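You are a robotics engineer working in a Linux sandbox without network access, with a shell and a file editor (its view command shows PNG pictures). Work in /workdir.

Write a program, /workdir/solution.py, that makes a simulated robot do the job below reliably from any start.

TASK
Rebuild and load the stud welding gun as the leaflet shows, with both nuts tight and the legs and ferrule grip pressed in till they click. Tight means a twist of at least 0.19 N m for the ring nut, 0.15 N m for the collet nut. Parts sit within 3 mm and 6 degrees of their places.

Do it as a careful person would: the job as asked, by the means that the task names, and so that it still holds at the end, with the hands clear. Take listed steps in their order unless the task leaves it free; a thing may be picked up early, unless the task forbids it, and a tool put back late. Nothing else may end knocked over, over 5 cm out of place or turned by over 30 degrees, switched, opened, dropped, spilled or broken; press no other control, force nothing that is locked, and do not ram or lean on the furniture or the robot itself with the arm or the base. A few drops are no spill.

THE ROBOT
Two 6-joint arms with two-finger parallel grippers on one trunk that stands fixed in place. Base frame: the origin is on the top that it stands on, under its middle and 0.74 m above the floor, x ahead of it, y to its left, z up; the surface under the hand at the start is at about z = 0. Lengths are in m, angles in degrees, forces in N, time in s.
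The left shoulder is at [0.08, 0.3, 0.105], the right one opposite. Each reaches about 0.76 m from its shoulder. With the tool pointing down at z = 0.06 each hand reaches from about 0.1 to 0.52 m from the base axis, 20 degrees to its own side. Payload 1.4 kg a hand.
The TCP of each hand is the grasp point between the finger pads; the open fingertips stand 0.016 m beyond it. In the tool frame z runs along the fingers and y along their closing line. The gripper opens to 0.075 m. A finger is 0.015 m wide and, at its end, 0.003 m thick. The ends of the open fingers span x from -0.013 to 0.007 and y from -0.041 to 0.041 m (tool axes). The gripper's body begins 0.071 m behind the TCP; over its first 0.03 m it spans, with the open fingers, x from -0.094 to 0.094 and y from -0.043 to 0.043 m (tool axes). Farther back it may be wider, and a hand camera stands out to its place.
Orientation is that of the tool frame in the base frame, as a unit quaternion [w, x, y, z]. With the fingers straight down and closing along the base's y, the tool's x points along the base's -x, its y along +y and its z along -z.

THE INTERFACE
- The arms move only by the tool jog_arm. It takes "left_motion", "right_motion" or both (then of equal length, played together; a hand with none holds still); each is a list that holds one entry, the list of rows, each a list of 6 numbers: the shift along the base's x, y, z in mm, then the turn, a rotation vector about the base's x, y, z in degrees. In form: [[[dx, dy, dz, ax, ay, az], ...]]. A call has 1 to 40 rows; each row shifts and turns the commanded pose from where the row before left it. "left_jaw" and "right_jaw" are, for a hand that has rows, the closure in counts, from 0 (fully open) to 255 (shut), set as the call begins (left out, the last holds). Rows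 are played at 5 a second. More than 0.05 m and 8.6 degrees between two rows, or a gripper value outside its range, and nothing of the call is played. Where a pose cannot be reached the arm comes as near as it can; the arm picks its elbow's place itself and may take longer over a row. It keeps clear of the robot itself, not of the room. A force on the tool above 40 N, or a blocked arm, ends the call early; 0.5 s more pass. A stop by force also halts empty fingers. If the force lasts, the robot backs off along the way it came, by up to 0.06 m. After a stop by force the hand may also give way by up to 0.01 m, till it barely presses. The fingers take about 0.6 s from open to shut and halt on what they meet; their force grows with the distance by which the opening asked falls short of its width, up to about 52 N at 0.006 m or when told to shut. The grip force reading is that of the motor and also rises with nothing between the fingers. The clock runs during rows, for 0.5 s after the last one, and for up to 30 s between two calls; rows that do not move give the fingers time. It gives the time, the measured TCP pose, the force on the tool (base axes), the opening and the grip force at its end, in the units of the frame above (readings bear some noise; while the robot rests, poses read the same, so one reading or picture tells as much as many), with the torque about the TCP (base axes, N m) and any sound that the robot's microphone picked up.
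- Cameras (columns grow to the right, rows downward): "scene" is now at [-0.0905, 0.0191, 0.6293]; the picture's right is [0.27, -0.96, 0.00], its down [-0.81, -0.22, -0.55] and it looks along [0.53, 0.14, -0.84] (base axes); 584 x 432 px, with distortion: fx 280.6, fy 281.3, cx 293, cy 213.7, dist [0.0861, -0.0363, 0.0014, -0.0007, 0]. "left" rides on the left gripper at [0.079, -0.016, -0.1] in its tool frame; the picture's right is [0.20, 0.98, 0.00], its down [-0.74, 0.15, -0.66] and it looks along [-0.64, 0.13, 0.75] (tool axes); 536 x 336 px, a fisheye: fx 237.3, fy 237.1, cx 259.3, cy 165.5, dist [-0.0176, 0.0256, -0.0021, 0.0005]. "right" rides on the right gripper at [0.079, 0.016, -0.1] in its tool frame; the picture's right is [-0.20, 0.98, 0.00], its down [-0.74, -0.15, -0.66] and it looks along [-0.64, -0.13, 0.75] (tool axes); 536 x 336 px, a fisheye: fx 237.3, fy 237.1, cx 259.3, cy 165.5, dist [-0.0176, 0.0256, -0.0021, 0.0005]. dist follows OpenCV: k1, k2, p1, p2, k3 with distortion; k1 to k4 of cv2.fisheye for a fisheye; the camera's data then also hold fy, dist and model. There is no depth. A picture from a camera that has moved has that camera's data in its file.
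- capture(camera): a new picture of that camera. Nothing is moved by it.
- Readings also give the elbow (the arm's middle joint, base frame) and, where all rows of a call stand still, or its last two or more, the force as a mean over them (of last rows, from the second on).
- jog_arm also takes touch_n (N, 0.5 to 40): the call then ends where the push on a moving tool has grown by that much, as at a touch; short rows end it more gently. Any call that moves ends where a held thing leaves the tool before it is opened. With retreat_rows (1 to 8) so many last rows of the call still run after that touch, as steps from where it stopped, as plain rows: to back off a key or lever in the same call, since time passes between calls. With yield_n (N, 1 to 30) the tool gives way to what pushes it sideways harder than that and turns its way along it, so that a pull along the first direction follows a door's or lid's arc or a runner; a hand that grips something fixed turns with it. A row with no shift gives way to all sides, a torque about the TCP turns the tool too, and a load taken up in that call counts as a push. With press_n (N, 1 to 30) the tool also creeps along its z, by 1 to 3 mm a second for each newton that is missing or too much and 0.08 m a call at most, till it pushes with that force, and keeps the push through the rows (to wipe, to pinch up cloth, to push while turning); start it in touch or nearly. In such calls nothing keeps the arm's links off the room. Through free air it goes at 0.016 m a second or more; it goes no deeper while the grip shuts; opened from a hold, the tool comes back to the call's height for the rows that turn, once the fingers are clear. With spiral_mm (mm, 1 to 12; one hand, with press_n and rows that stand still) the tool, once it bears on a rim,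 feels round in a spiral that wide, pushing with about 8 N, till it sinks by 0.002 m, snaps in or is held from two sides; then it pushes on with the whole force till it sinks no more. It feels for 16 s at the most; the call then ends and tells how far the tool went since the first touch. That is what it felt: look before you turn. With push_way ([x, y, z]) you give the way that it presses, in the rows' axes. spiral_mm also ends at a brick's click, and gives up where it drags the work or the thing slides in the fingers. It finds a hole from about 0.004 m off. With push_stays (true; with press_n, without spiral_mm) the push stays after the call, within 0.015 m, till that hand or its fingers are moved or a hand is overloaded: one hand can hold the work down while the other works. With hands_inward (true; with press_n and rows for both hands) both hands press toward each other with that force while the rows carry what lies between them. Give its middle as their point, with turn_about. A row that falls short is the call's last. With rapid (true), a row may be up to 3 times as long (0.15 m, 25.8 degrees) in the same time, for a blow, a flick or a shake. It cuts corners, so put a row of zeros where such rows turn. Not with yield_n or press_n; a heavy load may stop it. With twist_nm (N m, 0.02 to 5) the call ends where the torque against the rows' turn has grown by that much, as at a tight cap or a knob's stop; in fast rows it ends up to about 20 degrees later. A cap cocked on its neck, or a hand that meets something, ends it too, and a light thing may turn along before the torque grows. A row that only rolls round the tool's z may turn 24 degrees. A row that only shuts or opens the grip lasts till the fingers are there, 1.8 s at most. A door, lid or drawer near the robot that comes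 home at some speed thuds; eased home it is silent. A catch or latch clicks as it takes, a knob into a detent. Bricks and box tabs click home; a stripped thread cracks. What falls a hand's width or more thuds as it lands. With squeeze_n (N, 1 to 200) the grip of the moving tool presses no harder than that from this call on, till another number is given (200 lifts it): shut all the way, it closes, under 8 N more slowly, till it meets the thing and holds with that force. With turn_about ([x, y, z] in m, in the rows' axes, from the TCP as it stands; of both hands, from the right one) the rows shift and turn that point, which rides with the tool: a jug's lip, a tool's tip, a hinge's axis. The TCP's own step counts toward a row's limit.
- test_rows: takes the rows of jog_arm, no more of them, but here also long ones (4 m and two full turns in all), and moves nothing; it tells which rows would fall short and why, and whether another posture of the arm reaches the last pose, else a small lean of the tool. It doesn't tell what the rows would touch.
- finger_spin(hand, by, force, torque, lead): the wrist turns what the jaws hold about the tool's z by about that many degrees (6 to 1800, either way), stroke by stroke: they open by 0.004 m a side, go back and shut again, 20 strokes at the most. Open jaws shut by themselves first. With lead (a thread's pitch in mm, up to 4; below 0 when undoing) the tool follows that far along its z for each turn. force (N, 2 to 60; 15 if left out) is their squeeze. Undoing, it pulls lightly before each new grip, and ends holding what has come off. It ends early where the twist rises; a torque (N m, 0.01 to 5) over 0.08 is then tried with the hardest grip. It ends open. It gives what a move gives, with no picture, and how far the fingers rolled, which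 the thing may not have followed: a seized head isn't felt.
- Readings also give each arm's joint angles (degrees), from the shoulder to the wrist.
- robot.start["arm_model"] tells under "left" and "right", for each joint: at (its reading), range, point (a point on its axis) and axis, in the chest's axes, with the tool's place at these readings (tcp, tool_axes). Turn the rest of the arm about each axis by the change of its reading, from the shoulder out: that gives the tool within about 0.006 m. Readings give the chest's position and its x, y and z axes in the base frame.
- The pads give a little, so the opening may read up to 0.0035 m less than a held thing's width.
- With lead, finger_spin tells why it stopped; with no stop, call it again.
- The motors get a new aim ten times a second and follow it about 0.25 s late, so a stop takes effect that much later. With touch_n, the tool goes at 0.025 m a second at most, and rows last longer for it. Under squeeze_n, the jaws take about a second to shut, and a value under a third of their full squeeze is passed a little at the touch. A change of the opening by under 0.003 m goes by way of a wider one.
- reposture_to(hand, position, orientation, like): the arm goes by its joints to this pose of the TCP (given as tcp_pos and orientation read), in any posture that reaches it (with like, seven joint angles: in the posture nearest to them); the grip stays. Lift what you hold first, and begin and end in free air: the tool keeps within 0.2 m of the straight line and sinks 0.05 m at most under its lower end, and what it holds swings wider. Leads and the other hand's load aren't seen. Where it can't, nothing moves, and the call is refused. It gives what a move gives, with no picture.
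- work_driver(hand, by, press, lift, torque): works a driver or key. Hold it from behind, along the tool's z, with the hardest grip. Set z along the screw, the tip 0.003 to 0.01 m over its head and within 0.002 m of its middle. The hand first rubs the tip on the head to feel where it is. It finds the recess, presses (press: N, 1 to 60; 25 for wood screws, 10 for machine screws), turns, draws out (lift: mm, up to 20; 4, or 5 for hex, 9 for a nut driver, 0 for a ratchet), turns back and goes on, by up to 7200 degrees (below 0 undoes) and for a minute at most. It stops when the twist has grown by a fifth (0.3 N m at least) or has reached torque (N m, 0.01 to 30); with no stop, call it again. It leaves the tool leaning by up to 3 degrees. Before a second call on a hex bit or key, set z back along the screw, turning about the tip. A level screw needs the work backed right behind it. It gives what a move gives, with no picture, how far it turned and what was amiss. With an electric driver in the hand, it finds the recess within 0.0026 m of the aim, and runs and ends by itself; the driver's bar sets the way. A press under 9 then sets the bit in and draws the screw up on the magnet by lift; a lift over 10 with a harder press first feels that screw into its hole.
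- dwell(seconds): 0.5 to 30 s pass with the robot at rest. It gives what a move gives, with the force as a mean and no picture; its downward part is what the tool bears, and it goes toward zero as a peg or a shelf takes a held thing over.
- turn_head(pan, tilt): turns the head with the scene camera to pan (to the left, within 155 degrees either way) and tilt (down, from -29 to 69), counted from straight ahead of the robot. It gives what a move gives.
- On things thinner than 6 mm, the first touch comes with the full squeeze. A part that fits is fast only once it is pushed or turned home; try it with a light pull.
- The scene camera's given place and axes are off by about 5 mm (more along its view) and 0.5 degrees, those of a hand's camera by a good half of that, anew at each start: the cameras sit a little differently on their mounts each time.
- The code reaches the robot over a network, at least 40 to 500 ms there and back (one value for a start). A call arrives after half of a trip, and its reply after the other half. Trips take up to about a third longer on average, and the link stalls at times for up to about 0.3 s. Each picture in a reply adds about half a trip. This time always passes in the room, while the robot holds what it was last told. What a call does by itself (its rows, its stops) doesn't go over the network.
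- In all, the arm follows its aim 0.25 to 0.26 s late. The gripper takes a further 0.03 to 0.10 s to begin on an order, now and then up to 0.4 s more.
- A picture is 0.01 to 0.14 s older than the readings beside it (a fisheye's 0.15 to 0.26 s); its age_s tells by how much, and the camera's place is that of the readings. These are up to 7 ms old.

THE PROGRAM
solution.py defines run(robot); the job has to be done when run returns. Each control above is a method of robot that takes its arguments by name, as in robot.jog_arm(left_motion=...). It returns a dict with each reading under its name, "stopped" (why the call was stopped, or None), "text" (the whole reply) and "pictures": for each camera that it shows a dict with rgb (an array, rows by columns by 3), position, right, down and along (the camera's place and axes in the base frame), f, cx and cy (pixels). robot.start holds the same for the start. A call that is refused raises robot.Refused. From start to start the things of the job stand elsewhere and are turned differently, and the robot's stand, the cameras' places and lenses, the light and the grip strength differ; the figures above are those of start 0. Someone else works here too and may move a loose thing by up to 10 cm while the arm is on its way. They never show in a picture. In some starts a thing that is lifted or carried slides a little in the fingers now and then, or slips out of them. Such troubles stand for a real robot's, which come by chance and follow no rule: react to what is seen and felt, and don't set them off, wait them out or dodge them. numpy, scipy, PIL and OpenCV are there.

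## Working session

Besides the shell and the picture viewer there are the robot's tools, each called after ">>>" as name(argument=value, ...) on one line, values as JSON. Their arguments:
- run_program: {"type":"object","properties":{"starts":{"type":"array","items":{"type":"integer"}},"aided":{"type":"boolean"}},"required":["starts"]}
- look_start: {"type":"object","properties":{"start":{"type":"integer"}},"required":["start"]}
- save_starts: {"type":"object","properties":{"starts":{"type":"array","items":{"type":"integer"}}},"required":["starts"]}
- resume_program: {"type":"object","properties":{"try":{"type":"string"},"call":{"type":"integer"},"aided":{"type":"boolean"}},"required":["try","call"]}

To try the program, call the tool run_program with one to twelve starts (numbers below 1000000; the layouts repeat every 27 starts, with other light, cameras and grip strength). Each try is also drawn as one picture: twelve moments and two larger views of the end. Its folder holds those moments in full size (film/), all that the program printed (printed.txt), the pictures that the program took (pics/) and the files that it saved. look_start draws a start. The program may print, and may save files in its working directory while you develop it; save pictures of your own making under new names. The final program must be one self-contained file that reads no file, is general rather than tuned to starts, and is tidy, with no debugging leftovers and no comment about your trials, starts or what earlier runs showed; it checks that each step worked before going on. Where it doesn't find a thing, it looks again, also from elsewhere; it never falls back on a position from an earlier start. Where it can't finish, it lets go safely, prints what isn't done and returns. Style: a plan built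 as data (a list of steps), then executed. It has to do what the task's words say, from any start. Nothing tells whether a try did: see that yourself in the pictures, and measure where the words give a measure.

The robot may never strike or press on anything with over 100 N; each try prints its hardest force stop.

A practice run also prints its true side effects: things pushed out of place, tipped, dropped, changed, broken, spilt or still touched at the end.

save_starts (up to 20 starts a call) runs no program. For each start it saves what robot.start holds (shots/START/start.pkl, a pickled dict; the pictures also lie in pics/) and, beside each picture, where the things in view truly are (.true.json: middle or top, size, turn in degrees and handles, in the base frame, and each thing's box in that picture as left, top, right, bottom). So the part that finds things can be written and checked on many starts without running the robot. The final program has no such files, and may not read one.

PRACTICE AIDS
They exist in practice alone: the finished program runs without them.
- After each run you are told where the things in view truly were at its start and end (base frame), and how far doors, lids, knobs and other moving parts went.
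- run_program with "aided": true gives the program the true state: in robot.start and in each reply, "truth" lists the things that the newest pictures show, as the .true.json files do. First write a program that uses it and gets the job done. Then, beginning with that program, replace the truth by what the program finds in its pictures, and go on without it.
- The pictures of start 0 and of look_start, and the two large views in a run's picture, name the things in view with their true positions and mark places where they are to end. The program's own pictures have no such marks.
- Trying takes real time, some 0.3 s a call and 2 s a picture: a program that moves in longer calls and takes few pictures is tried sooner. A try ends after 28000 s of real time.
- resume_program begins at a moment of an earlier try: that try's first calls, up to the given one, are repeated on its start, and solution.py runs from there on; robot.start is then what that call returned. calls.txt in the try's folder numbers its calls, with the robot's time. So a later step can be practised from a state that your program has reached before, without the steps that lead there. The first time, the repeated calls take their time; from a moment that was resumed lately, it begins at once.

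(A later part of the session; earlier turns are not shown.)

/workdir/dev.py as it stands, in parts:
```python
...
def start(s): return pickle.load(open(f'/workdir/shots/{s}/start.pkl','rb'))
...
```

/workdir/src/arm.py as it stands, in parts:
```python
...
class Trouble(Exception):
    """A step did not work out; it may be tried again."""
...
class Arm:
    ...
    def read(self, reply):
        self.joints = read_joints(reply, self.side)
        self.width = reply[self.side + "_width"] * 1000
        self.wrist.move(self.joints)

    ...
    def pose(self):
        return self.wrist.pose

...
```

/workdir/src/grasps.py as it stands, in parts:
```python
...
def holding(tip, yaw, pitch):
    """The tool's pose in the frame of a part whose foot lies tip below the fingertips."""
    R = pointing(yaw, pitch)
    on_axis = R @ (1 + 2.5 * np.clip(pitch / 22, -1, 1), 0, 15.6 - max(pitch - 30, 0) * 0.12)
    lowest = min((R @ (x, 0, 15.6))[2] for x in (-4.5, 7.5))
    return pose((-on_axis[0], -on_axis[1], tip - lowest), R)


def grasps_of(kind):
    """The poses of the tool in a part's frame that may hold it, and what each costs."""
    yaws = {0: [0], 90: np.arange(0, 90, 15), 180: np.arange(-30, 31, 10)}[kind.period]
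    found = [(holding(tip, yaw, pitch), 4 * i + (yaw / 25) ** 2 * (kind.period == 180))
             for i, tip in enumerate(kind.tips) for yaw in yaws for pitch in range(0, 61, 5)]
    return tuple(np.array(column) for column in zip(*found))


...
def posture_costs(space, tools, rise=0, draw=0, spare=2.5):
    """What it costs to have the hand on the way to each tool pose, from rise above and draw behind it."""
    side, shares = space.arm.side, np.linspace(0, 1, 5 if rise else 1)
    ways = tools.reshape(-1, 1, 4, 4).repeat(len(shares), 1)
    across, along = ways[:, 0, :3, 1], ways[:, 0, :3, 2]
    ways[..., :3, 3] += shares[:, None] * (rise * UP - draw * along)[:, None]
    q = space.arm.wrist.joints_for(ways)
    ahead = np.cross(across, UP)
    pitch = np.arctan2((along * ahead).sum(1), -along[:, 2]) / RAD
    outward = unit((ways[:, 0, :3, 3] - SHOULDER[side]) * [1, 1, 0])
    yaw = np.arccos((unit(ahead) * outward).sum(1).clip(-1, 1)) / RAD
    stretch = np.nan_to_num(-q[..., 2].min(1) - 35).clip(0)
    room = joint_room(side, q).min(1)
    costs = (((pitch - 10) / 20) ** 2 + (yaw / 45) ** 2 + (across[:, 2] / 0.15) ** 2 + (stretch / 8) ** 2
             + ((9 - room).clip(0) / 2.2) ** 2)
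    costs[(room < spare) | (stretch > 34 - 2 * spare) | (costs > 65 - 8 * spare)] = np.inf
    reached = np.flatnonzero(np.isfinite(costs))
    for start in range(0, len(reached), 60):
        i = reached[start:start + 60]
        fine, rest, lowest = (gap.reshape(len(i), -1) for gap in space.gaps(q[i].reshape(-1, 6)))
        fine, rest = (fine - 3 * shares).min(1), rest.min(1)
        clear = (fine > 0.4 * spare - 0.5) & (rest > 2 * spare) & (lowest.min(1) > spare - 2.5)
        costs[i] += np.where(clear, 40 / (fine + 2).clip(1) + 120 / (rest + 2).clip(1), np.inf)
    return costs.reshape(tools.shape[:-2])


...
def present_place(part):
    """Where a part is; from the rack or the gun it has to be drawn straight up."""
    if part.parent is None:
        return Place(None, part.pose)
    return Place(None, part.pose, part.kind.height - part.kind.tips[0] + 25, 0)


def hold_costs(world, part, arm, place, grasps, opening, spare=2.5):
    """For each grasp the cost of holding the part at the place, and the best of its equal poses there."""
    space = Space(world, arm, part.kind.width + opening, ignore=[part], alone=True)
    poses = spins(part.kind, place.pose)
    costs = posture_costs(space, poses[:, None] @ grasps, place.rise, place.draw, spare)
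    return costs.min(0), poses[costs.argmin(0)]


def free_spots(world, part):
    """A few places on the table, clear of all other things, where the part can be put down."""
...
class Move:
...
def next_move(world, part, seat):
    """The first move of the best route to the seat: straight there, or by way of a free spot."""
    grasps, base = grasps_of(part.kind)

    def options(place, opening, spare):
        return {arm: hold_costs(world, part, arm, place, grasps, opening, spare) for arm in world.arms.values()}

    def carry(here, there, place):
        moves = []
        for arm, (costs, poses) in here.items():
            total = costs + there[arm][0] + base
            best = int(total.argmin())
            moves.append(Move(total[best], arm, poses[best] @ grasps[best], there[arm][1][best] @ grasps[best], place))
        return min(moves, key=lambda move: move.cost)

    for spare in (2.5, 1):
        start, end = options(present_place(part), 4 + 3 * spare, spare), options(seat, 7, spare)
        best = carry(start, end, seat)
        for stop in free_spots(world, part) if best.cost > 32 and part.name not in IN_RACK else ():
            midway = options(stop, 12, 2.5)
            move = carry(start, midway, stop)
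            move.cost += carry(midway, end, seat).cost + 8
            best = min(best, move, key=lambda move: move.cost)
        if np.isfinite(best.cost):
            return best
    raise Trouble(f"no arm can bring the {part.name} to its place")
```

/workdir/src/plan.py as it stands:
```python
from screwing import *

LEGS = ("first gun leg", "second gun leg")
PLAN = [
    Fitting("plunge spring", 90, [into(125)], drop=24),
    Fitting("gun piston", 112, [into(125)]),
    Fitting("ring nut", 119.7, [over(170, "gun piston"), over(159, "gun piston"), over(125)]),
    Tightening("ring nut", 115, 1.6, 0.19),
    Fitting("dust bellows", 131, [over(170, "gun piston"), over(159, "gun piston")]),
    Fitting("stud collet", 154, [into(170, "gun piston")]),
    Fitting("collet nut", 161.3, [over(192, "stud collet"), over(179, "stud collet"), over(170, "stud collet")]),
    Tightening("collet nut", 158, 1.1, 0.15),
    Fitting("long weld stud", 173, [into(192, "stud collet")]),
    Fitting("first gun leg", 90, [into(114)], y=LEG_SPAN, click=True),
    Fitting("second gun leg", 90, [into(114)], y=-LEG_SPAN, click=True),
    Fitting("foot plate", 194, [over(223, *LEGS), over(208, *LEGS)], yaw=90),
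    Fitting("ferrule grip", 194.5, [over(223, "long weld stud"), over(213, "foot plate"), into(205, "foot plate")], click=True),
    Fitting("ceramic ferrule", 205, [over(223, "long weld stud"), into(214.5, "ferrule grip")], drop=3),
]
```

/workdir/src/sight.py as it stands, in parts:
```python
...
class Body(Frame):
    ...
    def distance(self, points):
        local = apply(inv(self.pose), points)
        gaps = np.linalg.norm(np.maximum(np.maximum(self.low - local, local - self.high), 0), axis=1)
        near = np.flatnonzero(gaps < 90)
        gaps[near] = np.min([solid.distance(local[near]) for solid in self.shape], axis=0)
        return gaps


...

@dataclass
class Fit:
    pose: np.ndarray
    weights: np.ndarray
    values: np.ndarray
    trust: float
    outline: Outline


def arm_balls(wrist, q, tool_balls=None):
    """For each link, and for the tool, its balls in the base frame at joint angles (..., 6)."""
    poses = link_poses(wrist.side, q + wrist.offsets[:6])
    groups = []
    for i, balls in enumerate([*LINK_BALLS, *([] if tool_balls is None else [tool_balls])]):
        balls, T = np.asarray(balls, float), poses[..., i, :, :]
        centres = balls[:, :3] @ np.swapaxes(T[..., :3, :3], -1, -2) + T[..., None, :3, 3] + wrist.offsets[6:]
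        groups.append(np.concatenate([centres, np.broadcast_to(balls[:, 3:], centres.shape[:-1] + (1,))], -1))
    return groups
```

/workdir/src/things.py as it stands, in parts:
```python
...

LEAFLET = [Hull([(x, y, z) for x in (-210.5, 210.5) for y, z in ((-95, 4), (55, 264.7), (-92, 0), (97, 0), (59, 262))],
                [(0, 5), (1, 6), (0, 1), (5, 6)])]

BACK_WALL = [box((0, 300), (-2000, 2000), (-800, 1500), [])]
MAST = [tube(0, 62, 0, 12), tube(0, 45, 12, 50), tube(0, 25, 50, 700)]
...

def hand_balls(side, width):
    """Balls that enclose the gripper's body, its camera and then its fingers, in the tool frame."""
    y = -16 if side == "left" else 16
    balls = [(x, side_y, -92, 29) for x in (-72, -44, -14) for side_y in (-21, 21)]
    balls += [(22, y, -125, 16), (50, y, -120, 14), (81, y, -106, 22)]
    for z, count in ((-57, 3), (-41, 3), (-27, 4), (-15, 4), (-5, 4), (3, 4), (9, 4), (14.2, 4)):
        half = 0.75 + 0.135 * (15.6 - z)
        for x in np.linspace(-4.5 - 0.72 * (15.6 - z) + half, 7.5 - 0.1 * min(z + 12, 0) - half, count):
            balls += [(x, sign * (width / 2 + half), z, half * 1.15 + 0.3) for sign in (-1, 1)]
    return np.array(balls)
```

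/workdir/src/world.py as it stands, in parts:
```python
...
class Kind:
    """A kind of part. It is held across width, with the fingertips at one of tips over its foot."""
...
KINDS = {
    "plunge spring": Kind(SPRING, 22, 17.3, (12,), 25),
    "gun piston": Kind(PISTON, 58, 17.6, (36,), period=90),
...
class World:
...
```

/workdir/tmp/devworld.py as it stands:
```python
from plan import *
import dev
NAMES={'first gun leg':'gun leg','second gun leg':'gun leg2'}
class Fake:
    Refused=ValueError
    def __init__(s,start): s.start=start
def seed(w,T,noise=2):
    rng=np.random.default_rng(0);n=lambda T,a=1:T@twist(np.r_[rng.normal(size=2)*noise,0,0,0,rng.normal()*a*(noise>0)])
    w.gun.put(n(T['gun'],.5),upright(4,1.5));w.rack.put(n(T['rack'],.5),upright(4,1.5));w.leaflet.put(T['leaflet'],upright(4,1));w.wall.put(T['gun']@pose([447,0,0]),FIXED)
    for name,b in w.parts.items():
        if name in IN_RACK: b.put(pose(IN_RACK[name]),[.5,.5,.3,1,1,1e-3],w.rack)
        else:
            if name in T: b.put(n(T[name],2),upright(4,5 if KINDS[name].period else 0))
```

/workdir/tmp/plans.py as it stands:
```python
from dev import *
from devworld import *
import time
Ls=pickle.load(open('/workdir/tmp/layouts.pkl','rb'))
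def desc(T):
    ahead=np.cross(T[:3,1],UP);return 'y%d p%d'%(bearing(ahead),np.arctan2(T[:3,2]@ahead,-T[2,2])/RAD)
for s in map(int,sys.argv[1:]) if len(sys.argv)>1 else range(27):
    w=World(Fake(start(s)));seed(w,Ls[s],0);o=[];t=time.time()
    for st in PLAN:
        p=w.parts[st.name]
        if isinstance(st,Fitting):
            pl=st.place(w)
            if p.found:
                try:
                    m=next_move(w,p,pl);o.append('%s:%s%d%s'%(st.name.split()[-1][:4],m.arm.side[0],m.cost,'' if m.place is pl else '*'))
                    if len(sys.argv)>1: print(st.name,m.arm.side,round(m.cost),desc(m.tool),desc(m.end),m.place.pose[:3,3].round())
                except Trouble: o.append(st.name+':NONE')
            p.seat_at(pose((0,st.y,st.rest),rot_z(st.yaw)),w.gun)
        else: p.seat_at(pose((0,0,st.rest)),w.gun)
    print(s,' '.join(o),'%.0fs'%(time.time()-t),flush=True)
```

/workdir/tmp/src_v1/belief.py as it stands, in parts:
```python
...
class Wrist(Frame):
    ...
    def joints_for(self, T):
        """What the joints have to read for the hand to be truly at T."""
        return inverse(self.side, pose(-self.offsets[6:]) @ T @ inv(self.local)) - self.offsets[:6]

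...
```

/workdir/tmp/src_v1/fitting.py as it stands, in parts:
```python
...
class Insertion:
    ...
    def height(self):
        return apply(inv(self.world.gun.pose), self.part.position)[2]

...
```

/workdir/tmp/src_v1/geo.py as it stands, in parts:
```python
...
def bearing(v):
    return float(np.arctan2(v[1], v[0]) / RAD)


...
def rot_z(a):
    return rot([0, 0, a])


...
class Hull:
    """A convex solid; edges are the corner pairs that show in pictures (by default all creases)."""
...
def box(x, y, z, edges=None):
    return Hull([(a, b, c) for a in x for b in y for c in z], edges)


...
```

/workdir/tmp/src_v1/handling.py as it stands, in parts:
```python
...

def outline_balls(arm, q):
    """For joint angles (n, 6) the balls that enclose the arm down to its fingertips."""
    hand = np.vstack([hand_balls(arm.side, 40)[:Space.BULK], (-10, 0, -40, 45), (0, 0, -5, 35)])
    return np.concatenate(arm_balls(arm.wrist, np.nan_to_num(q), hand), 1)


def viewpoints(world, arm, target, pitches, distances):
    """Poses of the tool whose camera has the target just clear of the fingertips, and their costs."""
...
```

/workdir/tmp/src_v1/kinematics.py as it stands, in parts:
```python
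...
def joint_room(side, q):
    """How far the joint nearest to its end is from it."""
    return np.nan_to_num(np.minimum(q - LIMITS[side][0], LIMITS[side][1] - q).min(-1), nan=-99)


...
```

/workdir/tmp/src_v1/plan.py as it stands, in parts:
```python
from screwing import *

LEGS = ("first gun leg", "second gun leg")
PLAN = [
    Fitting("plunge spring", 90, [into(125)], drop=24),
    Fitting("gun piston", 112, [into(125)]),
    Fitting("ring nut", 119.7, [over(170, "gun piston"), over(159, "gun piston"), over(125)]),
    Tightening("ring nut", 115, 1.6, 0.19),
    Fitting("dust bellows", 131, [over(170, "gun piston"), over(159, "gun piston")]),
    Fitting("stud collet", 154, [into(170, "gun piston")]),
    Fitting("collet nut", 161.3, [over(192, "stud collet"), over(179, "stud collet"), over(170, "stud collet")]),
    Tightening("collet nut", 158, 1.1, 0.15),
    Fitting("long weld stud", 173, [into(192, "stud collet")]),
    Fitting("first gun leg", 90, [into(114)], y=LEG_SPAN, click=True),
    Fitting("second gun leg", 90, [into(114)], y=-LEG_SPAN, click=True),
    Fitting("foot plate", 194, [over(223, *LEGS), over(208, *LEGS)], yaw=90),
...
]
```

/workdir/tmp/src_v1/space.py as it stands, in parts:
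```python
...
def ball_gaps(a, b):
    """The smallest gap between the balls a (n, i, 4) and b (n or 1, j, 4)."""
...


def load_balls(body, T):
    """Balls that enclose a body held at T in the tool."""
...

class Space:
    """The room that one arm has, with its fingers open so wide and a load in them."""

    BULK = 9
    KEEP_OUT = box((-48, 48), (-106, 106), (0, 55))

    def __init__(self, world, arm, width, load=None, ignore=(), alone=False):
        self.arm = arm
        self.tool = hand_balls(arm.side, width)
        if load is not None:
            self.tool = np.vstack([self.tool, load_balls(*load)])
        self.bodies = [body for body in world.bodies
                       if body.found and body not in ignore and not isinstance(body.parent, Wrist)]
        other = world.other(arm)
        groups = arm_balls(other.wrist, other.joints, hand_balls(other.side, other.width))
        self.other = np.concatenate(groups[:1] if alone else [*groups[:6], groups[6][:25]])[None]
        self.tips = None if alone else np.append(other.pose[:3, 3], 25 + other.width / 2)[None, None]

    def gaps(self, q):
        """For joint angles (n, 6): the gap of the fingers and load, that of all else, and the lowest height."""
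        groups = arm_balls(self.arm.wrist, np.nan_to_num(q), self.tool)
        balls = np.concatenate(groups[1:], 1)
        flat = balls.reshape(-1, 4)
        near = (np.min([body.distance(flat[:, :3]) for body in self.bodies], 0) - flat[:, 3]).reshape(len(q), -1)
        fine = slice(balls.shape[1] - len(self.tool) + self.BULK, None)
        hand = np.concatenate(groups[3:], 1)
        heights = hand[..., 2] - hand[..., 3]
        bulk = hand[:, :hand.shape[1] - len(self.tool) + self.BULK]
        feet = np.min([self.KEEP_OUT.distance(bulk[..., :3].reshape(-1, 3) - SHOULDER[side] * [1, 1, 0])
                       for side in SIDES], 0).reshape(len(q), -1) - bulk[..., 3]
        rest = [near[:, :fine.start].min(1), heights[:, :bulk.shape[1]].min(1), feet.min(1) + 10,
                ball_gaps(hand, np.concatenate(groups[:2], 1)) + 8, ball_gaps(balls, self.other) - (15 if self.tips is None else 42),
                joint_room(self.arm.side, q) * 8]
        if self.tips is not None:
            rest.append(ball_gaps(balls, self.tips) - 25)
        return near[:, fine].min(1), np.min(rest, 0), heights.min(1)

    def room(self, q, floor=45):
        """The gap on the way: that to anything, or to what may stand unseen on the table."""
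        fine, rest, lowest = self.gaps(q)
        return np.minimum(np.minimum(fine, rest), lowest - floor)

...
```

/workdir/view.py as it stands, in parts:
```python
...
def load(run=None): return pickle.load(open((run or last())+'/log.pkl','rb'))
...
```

View /workdir/tmp/a.png

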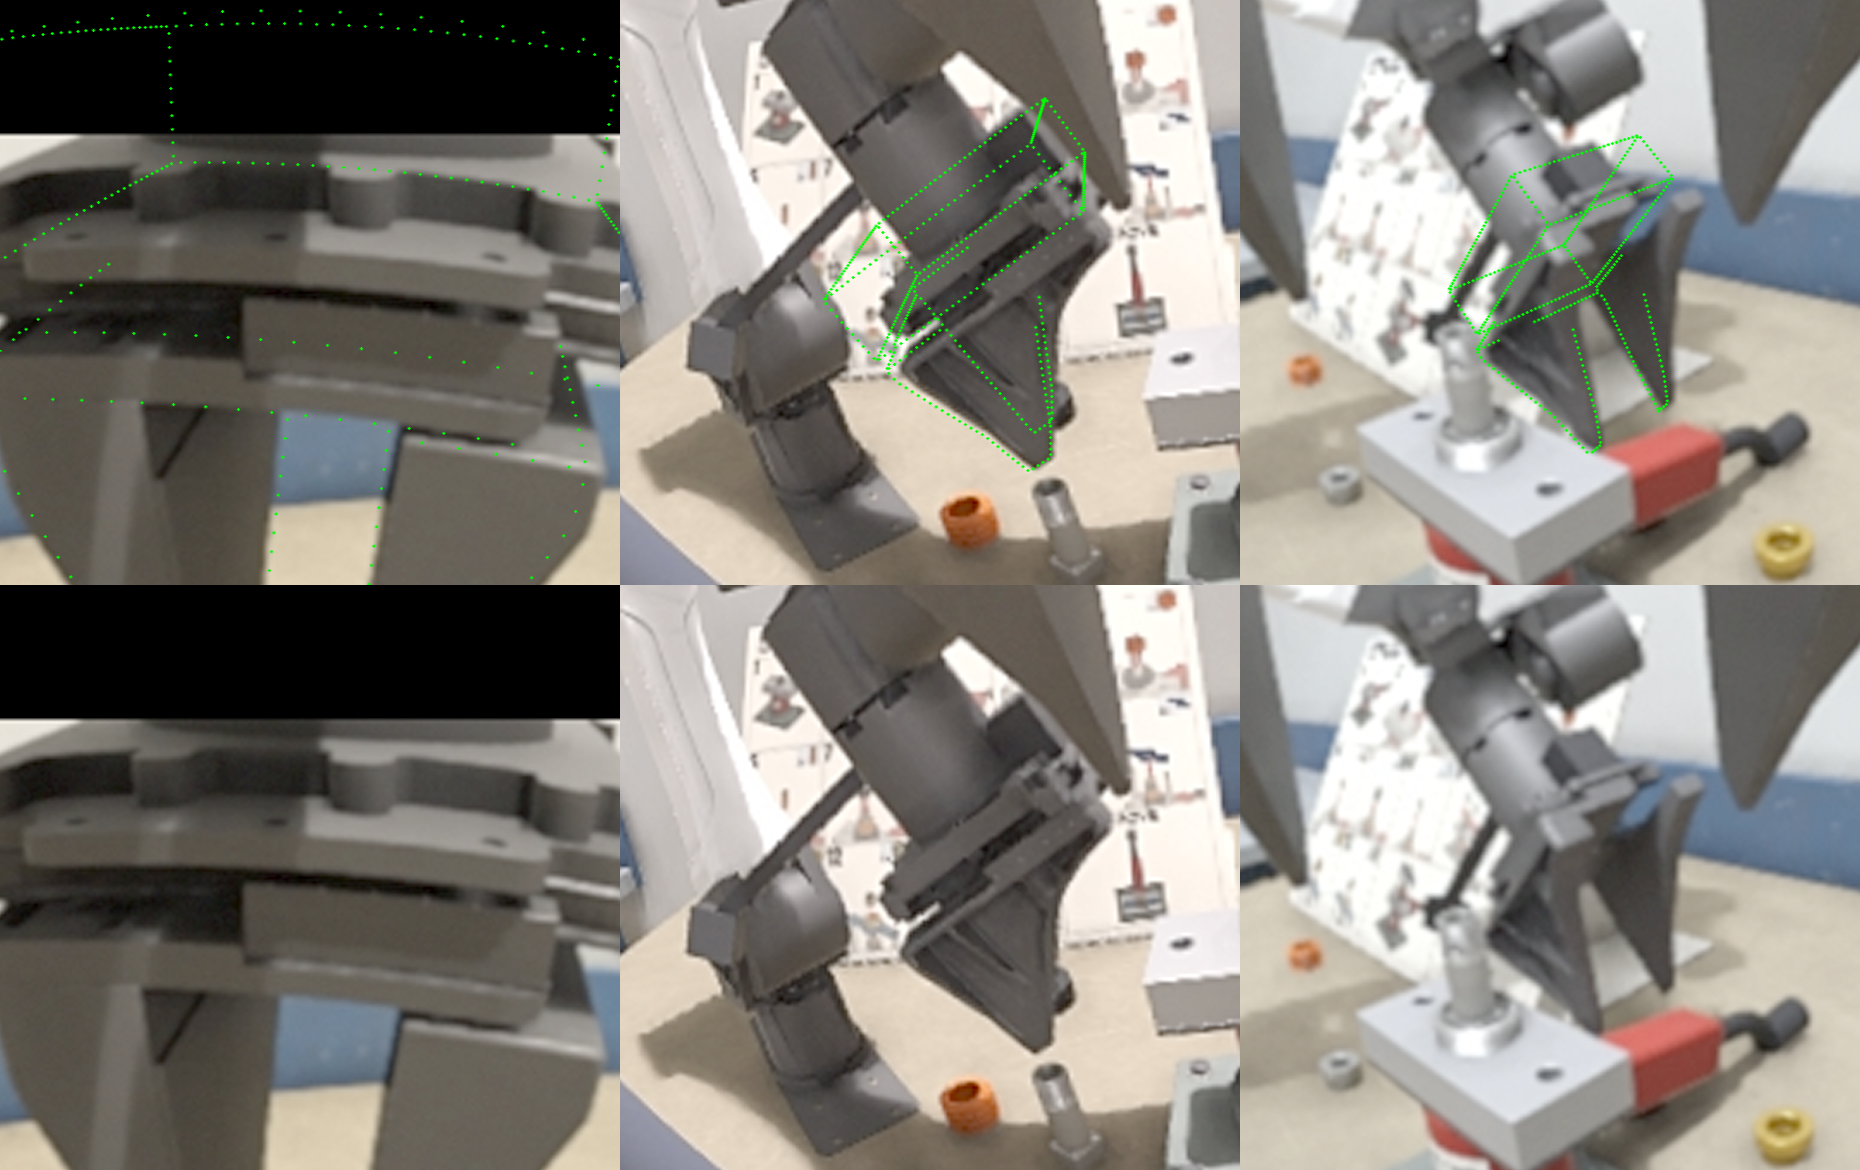

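```bash
cd /workdir && cat > tmp/ed.py <<'E'
def sub(f,a,b):
    f='/workdir/src/'+f+'.py';s=open(f).read();assert s.count(a)==1,(f,a,s.count(a));open(f,'w').write(s.replace(a,b))
def cut(f,a,b,new):
    f='/workdir/src/'+f+'.py';s=open(f).read();assert s.count(a)==1,(f,a,s.count(a));i=s.index(a);j=len(s) if b is None else s.index(b,i+1);open(f,'w').write(s[:i]+new+s[j:])
E
./py - <<'E'
from ed import *
cut('things','def hand_balls',None,'''def body_balls(side):
    """Balls that enclose the gripper's body and its camera, in the tool frame."""
    y = -16 if side == "left" else 16
    return np.array([*[(x, edge, -77, 14) for x in (-80, -56, -30, -5) for edge in (-30, 30)],
                     (-44, 0, -98, 37), (-79, 0, -86, 20), (-8, 0, -78, 17),
                     (0, y, -132, 15), (25, y, -125, 15), (52, y, -118, 14), (81, y, -106, 22)])


def finger_balls(width):
    balls = [(x, sign * (width / 2 + 9), -61, 11) for x in (-85, -66) for sign in (-1, 1)]
    for z, count in ((-57, 3), (-41, 4), (-27, 4), (-15, 4), (-5, 4), (3, 4), (9, 4), (14.2, 4)):
        half = 0.75 + 0.125 * (15.6 - z)
        for x in np.linspace(-4.5 - 0.72 * (15.6 - z) + half, 7.5 - 0.1 * min(z + 12, 0) - half, count):
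            balls += [(x, sign * (width / 2 + half), z, half * 1.1 + 0.3) for sign in (-1, 1)]
    return np.array(balls)
''')
cut('space','    BULK = 9','    def room(','''    KEEP_OUT = box((-48, 48), (-106, 106), (0, 55))

    def __init__(self, world, arm, width, load=None, ignore=(), alone=False):
        self.arm, self.alone = arm, alone
        fine = np.vstack([finger_balls(width), *([] if load is None else [load_balls(*load)])])
        self.tool, self.fine = np.vstack([body_balls(arm.side), fine]), len(fine)
        self.bodies = [body for body in world.bodies
                       if body.found and body not in ignore and not isinstance(body.parent, Wrist)]
        other = world.other(arm)
        self.other = outline_balls(other, other.joints[None])[:, :len(LINK_BALLS[0]) if alone else None]

    def gaps(self, q):
        """For joint angles (n, 6): the gap of the fingers and load, that of all else, and the lowest height."""
        groups = arm_balls(self.arm.wrist, np.nan_to_num(q), self.tool)
        balls, hand = np.concatenate(groups[1:], 1), np.concatenate(groups[3:], 1)
        flat, bulk = balls.reshape(-1, 4), hand[:, :-self.fine]
        near = (np.min([body.distance(flat[:, :3]) for body in self.bodies], 0) - flat[:, 3]).reshape(len(q), -1)
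        heights = hand[..., 2] - hand[..., 3]
        feet = np.min([self.KEEP_OUT.distance(bulk[..., :3].reshape(-1, 3) - SHOULDER[side] * [1, 1, 0])
                       for side in SIDES], 0).reshape(len(q), -1) - bulk[..., 3]
        rest = [near[:, :-self.fine].min(1), heights[:, :-self.fine].min(1), feet.min(1) + 10,
                ball_gaps(hand, np.concatenate(groups[:2], 1)) + 8,
                ball_gaps(balls, self.other) - (25 if self.alone else 42), joint_room(self.arm.side, q) * 8]
        return near[:, -self.fine:].min(1), np.min(rest, 0), heights.min(1)

''')
sub('space','class Space:','''def outline_balls(arm, q):
    """For joint angles (n, 6) the balls that roughly enclose the arm down to its fingertips."""
    hand = np.vstack([body_balls(arm.side)[-4:], (-66, 0, -80, 48), (-20, 0, -75, 50), (-10, 0, -35, 48), (0, 0, 0, 40)])
    return np.concatenate(arm_balls(arm.wrist, np.nan_to_num(q), hand), 1)


class Space:''')
sub('grasps','for pitch in range(0, 61, 5)]','for pitch in range(-15, 61, 5)]')
sub('grasps','''    best = carry(start, end, seat)
        for''','''    best = carry(start, end, seat)
        for''')
sub('world','Kind(SPRING, 22, 17.3, (12,), 25)','Kind(SPRING, 22, 17.3, (12, 15.5), 25)')
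E
sed -i 's/hand_balls(.left.,24)/np.vstack([body_balls("left"),finger_balls(24)])/; s/for pitch in (0,5,10,15,20,30,40)/for pitch in (-15,-10,-5,0,20,30,40)/; s/holding(12/holding(15.5/' tmp/t.py
cat > tmp/t.py <<'E'
from dev import *
from devworld import *
Ls=pickle.load(open('/workdir/tmp/layouts.pkl','rb'))
s=20;w=World(Fake(start(s)));seed(w,Ls[s],0)
p=w.parts['plunge spring'];arm=w.arms['left']
for yaw in (320,330,335,340,345,350,355,0):
    o=[]
    for pitch in (-15,-10,-5,0,20,30,40):
        T=p.pose@pose(R=rot_z(-bearing(p.pose[:,0])))@holding(15.5,yaw,pitch);q=arm.wrist.joints_for(T)
        G=arm_balls(arm.wrist,q,np.vstack([body_balls("left"),finger_balls(24)]));B=np.concatenate(G[3:]);n=len(B)-len(G[-1])
        t=''
        for b in (w.gun,w.leaflet):
            d=b.distance(B[:,:3])-B[:,3];t+='%s%4.0f(%2d) '%(b.name[0],d.min(),d.argmin()-n)
        o.append(t)
    print(yaw,'| '.join(o))
E
./py tmp/t.py; ./py tmp/plans.py 20 | head -3
```

```text
320 g nan(-4) l nan(-4) | g  -8(35) l  18( 7) | g  -8(33) l  14( 7) | g  -7(33) l  10( 7) | g   1(33) l  -5( 7) | g   4(33) l -13( 7) | g   9(33) l -15( 7) 
330 g nan(-4) l nan(-4) | g  -6(35) l  12( 7) | g  -5(35) l  10( 7) | g  -5(33) l   7( 7) | g   2(13) l  -4( 7) | g  -0(12) l  -9( 7) | g   5(11) l  -7( 5) 
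335 g nan(-4) l nan(-4) | g  -5(35) l  10( 7) | g  -4(35) l   8( 7) | g  -3(35) l   6( 7) | g  -4(14) l  -3( 7) | g  -0(12) l  -7( 7) | g  -1(12) l  -5( 5) 
340 g nan(-4) l nan(-4) | g  -4(33) l   7( 7) | g  -3(35) l   6( 7) | g  -2(35) l   4( 7) | g -14(14) l  -1( 7) | g  -9(14) l  -4( 7) | g -10(12) l  -3( 5) 
345 g nan(-4) l nan(-4) | g  -3(33) l   5( 7) | g  -2(33) l   4( 7) | g  -0(35) l   3( 7) | g -24(14) l   0( 7) | g -17(13) l  -1( 7) | g -17(12) l  -1( 5) 
350 g nan(-4) l nan(-4) | g  -0(35) l   3( 7) | g   0(35) l   3( 7) | g   1(35) l   3( 7) | g -31(14) l   2( 7) | g -19(13) l   2( 7) | g -17(12) l   2( 5) 
355 g nan(-4) l nan(-4) | g   2(35) l  -4( 1) | g   2(35) l  -3( 1) | g   1(14) l  -3( 1) | g -31(14) l  -0( 1) | g -19(13) l   1( 1) | g -17(12) l   2( 1) 
0 g nan(-4) l nan(-4) | g   4(35) l -12( 1) | g   4(35) l -11( 1) | g   1(14) l -10( 1) | g -31(14) l  -4( 1) | g -24(14) l  -1( 1) | g -21(14) l   2( 1) 
gun piston right 22 y135 p50 y45 p50 [330. 100. 112.]
ring nut left 12 y65 p25 y-40 p25 [330. 100. 120.]
dust bellows left 17 y100 p25 y-40 p25 [330. 100. 131.]
```

```bash
cd /workdir && ./py - <<'E'
from ed import *
cut('things','LEAFLET =','BACK_WALL','''LEAFLET = [Hull([(x, y, z) for x in (-210.5, 210.5) for y, z in ((-95, 4), (55, 264.7), (-92, 0), (59, 262))],
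                [(0, 4), (1, 5), (0, 1), (4, 5)]),
           box((-210.5, 210.5), (-92, 97), (0, 3), []),
           Hull([(x, y, z) for x in (-150, 150) for y, z in ((-90, 0), (97, 0), (58, 258))], [])]

''')
sub('grasps','costs[(room < spare) | (stretch > 34 - 2 * spare) | (costs > 65 - 8 * spare)] = np.inf','costs[(room < max(spare, 0.7)) | (stretch > 34 - 2 * spare) | (costs > 65 - 8 * spare)] = np.inf')
sub('grasps','''        fine, rest = (fine - 3 * shares).min(1), rest.min(1)
        clear = (fine > 0.4 * spare - 0.5) & (rest > 2 * spare) & (lowest.min(1) > spare - 2.5)
        costs[i] += np.where(clear, 40 / (fine + 2).clip(1) + 120 / (rest + 2).clip(1), np.inf)''','''        fine, rest = (fine - 3 * shares).min(1), rest.min(1)
        clear = (fine > 0.6 * spare - 1) & (rest > 3 * spare - 2.5) & (lowest.min(1) > 0.4 * spare - 1)
        costs[i] += np.where(clear, 40 / (fine + 2).clip(1) + 140 / (rest + 5).clip(1), np.inf)''')
cut('grasps','@dataclass\nclass Move',None,'''@dataclass
class Move:
    """One carry of a part: the arm, how wide it opens, the tool's pose at both ends, and the place reached."""
    cost: float
    arm: Arm
    width: float
    tool: np.ndarray
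    end: np.ndarray
    place: Place


def next_move(world, part, seat):
    """The first move of the best route to the seat: straight there, or by way of a free spot."""
    grasps, base = grasps_of(part.kind)

    def options(place, opening, spare):
        return {arm: hold_costs(world, part, arm, place, grasps, opening, spare) for arm in world.arms.values()}

    def carry(here, there, place):
        moves = []
        for arm, (costs, poses) in here.items():
            total = costs + there[arm][0] + base
            i = int(total.argmin())
            moves.append(Move(total[i], arm, part.kind.width + opening, poses[i] @ grasps[i],
                              there[arm][1][i] @ grasps[i], place))
        return min(moves, key=lambda move: move.cost)

    for spare, opening in ((2.5, 12), (1, 8), (0, 6)):
        start, end = options(present_place(part), opening, spare), options(seat, 7, max(spare, 1.5))
        best = carry(start, end, seat)
        for stop in free_spots(world, part) if best.cost > 32 and part.name not in IN_RACK else ():
            midway = options(stop, 12, 2.5)
            move = carry(start, midway, stop)
            move.cost += carry(midway, end, seat).cost + 8
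            best = min(best, move, key=lambda move: move.cost)
        if np.isfinite(best.cost):
            return best
    raise Trouble(f"no arm can bring the {part.name} to its place")
''')
E
./py tmp/plans.py 20 | head -3;  ./py tmp/plans.py
```

```text
plunge spring left 97 y-10 p0 y-59 p0 [170.   0.   0.]
gun piston right 22 y135 p50 y45 p50 [330. 100. 112.]
ring nut left 13 y65 p25 y-40 p25 [330. 100. 120.]
0 spri:l16 pist:l8 nut:l11 bell:l12 coll:l14 nut:l14 stud:l15 leg:l16 leg:r13 plat:r24 grip:l20 ferr:l20 4s
1 spri:l14 pist:l7 nut:r14 bell:l13 coll:l14 nut:r12 stud:r17 leg:r20 leg:r13 plat:l12 grip:r23 ferr:r20 4s
2 spri:r16 pist:l19 nut:l13 bell:r16 coll:l21 nut:l31* stud:r17 leg:r20 leg:r13 plat:l13 grip:r17 ferr:r20 6s
3 spri:l22 pist:l7 nut:l11 bell:l12 coll:l13 nut:l11 stud:l16 leg:l18 leg:l15 plat:l34* grip:l22 ferr:l21 5s
4 spri:l20 pist:l6 nut:l12 bell:l12 coll:l12 nut:l12 stud:l16 leg:l18 leg:l15 plat:l19 grip:l19 ferr:l19 5s
5 spri:l20 pist:l7 nut:l20 bell:l14 coll:l14 nut:l11 stud:l16 leg:l18 leg:l15 plat:l27 grip:l19 ferr:l18 4s
6 spri:l17 pist:l7 nut:l12 bell:l14 coll:l12 nut:l13 stud:l15 leg:l18 leg:r13 plat:r26 grip:l16 ferr:l22 5s
7 spri:l15 pist:l6 nut:l14 bell:l14 coll:l11 nut:l13 stud:l15 leg:l18 leg:r13 plat:l19 grip:r24 ferr:l20 4s
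8 spri:r24 pist:l6 nut:l12 bell:l17 coll:r13 nut:l12 stud:l16 leg:l21 leg:r12 plat:r16 grip:r21 ferr:r23 5s
9 spri:l16 pist:l15 nut:l20 bell:l13 coll:r20 nut:l12 stud:l15 leg:l16 leg:r13 plat:r33* grip:l23 ferr:l21 6s
10 spri:l18 pist:l10 nut:r15 bell:l12 coll:l13 nut:l16 stud:l15 leg:l18 leg:r13 plat:r38* grip:r22 ferr:l18 6s
11 spri:l16 pist:l8 nut:r17 bell:l16 coll:l16 nut:l11 stud:l15 leg:l16 leg:r13 plat:r27 grip:l18 ferr:l18 5s
12 spri:l15 pist:l6 nut:l11 bell:l11 coll:r20 nut:l13 stud:l15 leg:l16 leg:r13 plat:r25 grip:l20 ferr:l24 4s
13 spri:l18 pist:l6 nut:l12 bell:l12 coll:l13 nut:l14 stud:l15 leg:l16 leg:r13 plat:r26 grip:l17 ferr:l20 4s
14 spri:l16 pist:l10 nut:l14 bell:l12 coll:l13 nut:l12 stud:l15 leg:l18 leg:r13 plat:l18 grip:r21 ferr:l18 4s
15 spri:l22 nut:l12 bell:l12 coll:l14 nut:l11 stud:l15 leg:l16 leg:r13 plat:r25 grip:l26 ferr:l20 4s
16 spri:r16 pist:r10 nut:r14 bell:l24 coll:r20 nut:r15 stud:r16 leg:r18 leg:r13 plat:r22 grip:r20 ferr:r45* 5s
17 spri:r16 pist:l6 nut:l12 bell:l13 coll:r13 nut:l17 stud:r17 leg:r20 leg:r13 plat:r13 grip:r18 ferr:r19 4s
18 spri:l14 pist:l10 nut:l16 bell:l12 coll:l11 nut:l11 stud:l15 leg:l18 leg:r13 plat:r26 grip:l17 ferr:r24 4s
19 spri:r20 pist:l7 nut:l13 bell:l19 coll:l15 nut:l11 stud:l15 leg:l19 leg:r13 plat:l14 grip:l16 ferr:l24 4s
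20 spri:l97* pist:r21 nut:l12 bell:l17 coll:l12 nut:l12 stud:l15 leg:l18 leg:r13 plat:r19 grip:l29 ferr:l23 12s
21 spri:l18 pist:l12 nut:l15 bell:l19 coll:r12 nut:l20 stud:l15 leg:r17 leg:r14 plat:r27* grip:l17 ferr:r24 6s
22 spri:l16 pist:l6 nut:l14 bell:l14 coll:r15 nut:l12 stud:l15 leg:l18 leg:r13 plat:r19 grip:l16 ferr:l18 4s
23 spri:l17 pist:l6 nut:l16 bell:l12 coll:l18 nut:l12 stud:l15 leg:l18 leg:r13 plat:r20 grip:l22 ferr:r26 4s
24 spri:l16 pist:l8 nut:l16 bell:l15 coll:l18 nut:l22 stud:l15 leg:l16 leg:r13 plat:r24 grip:l17 ferr:r22 4s
25 spri:l18 pist:l11 nut:l23 bell:l12 coll:r14 nut:l12 stud:l15 leg:l18 leg:r13 plat:r31* grip:r20 ferr:l32 8s
26 spri:l18 pist:l11 nut:l12 bell:r16 coll:r24 nut:r13 stud:l15 leg:l19 leg:r13 plat:r13 grip:l16 ferr:r20 5s
```

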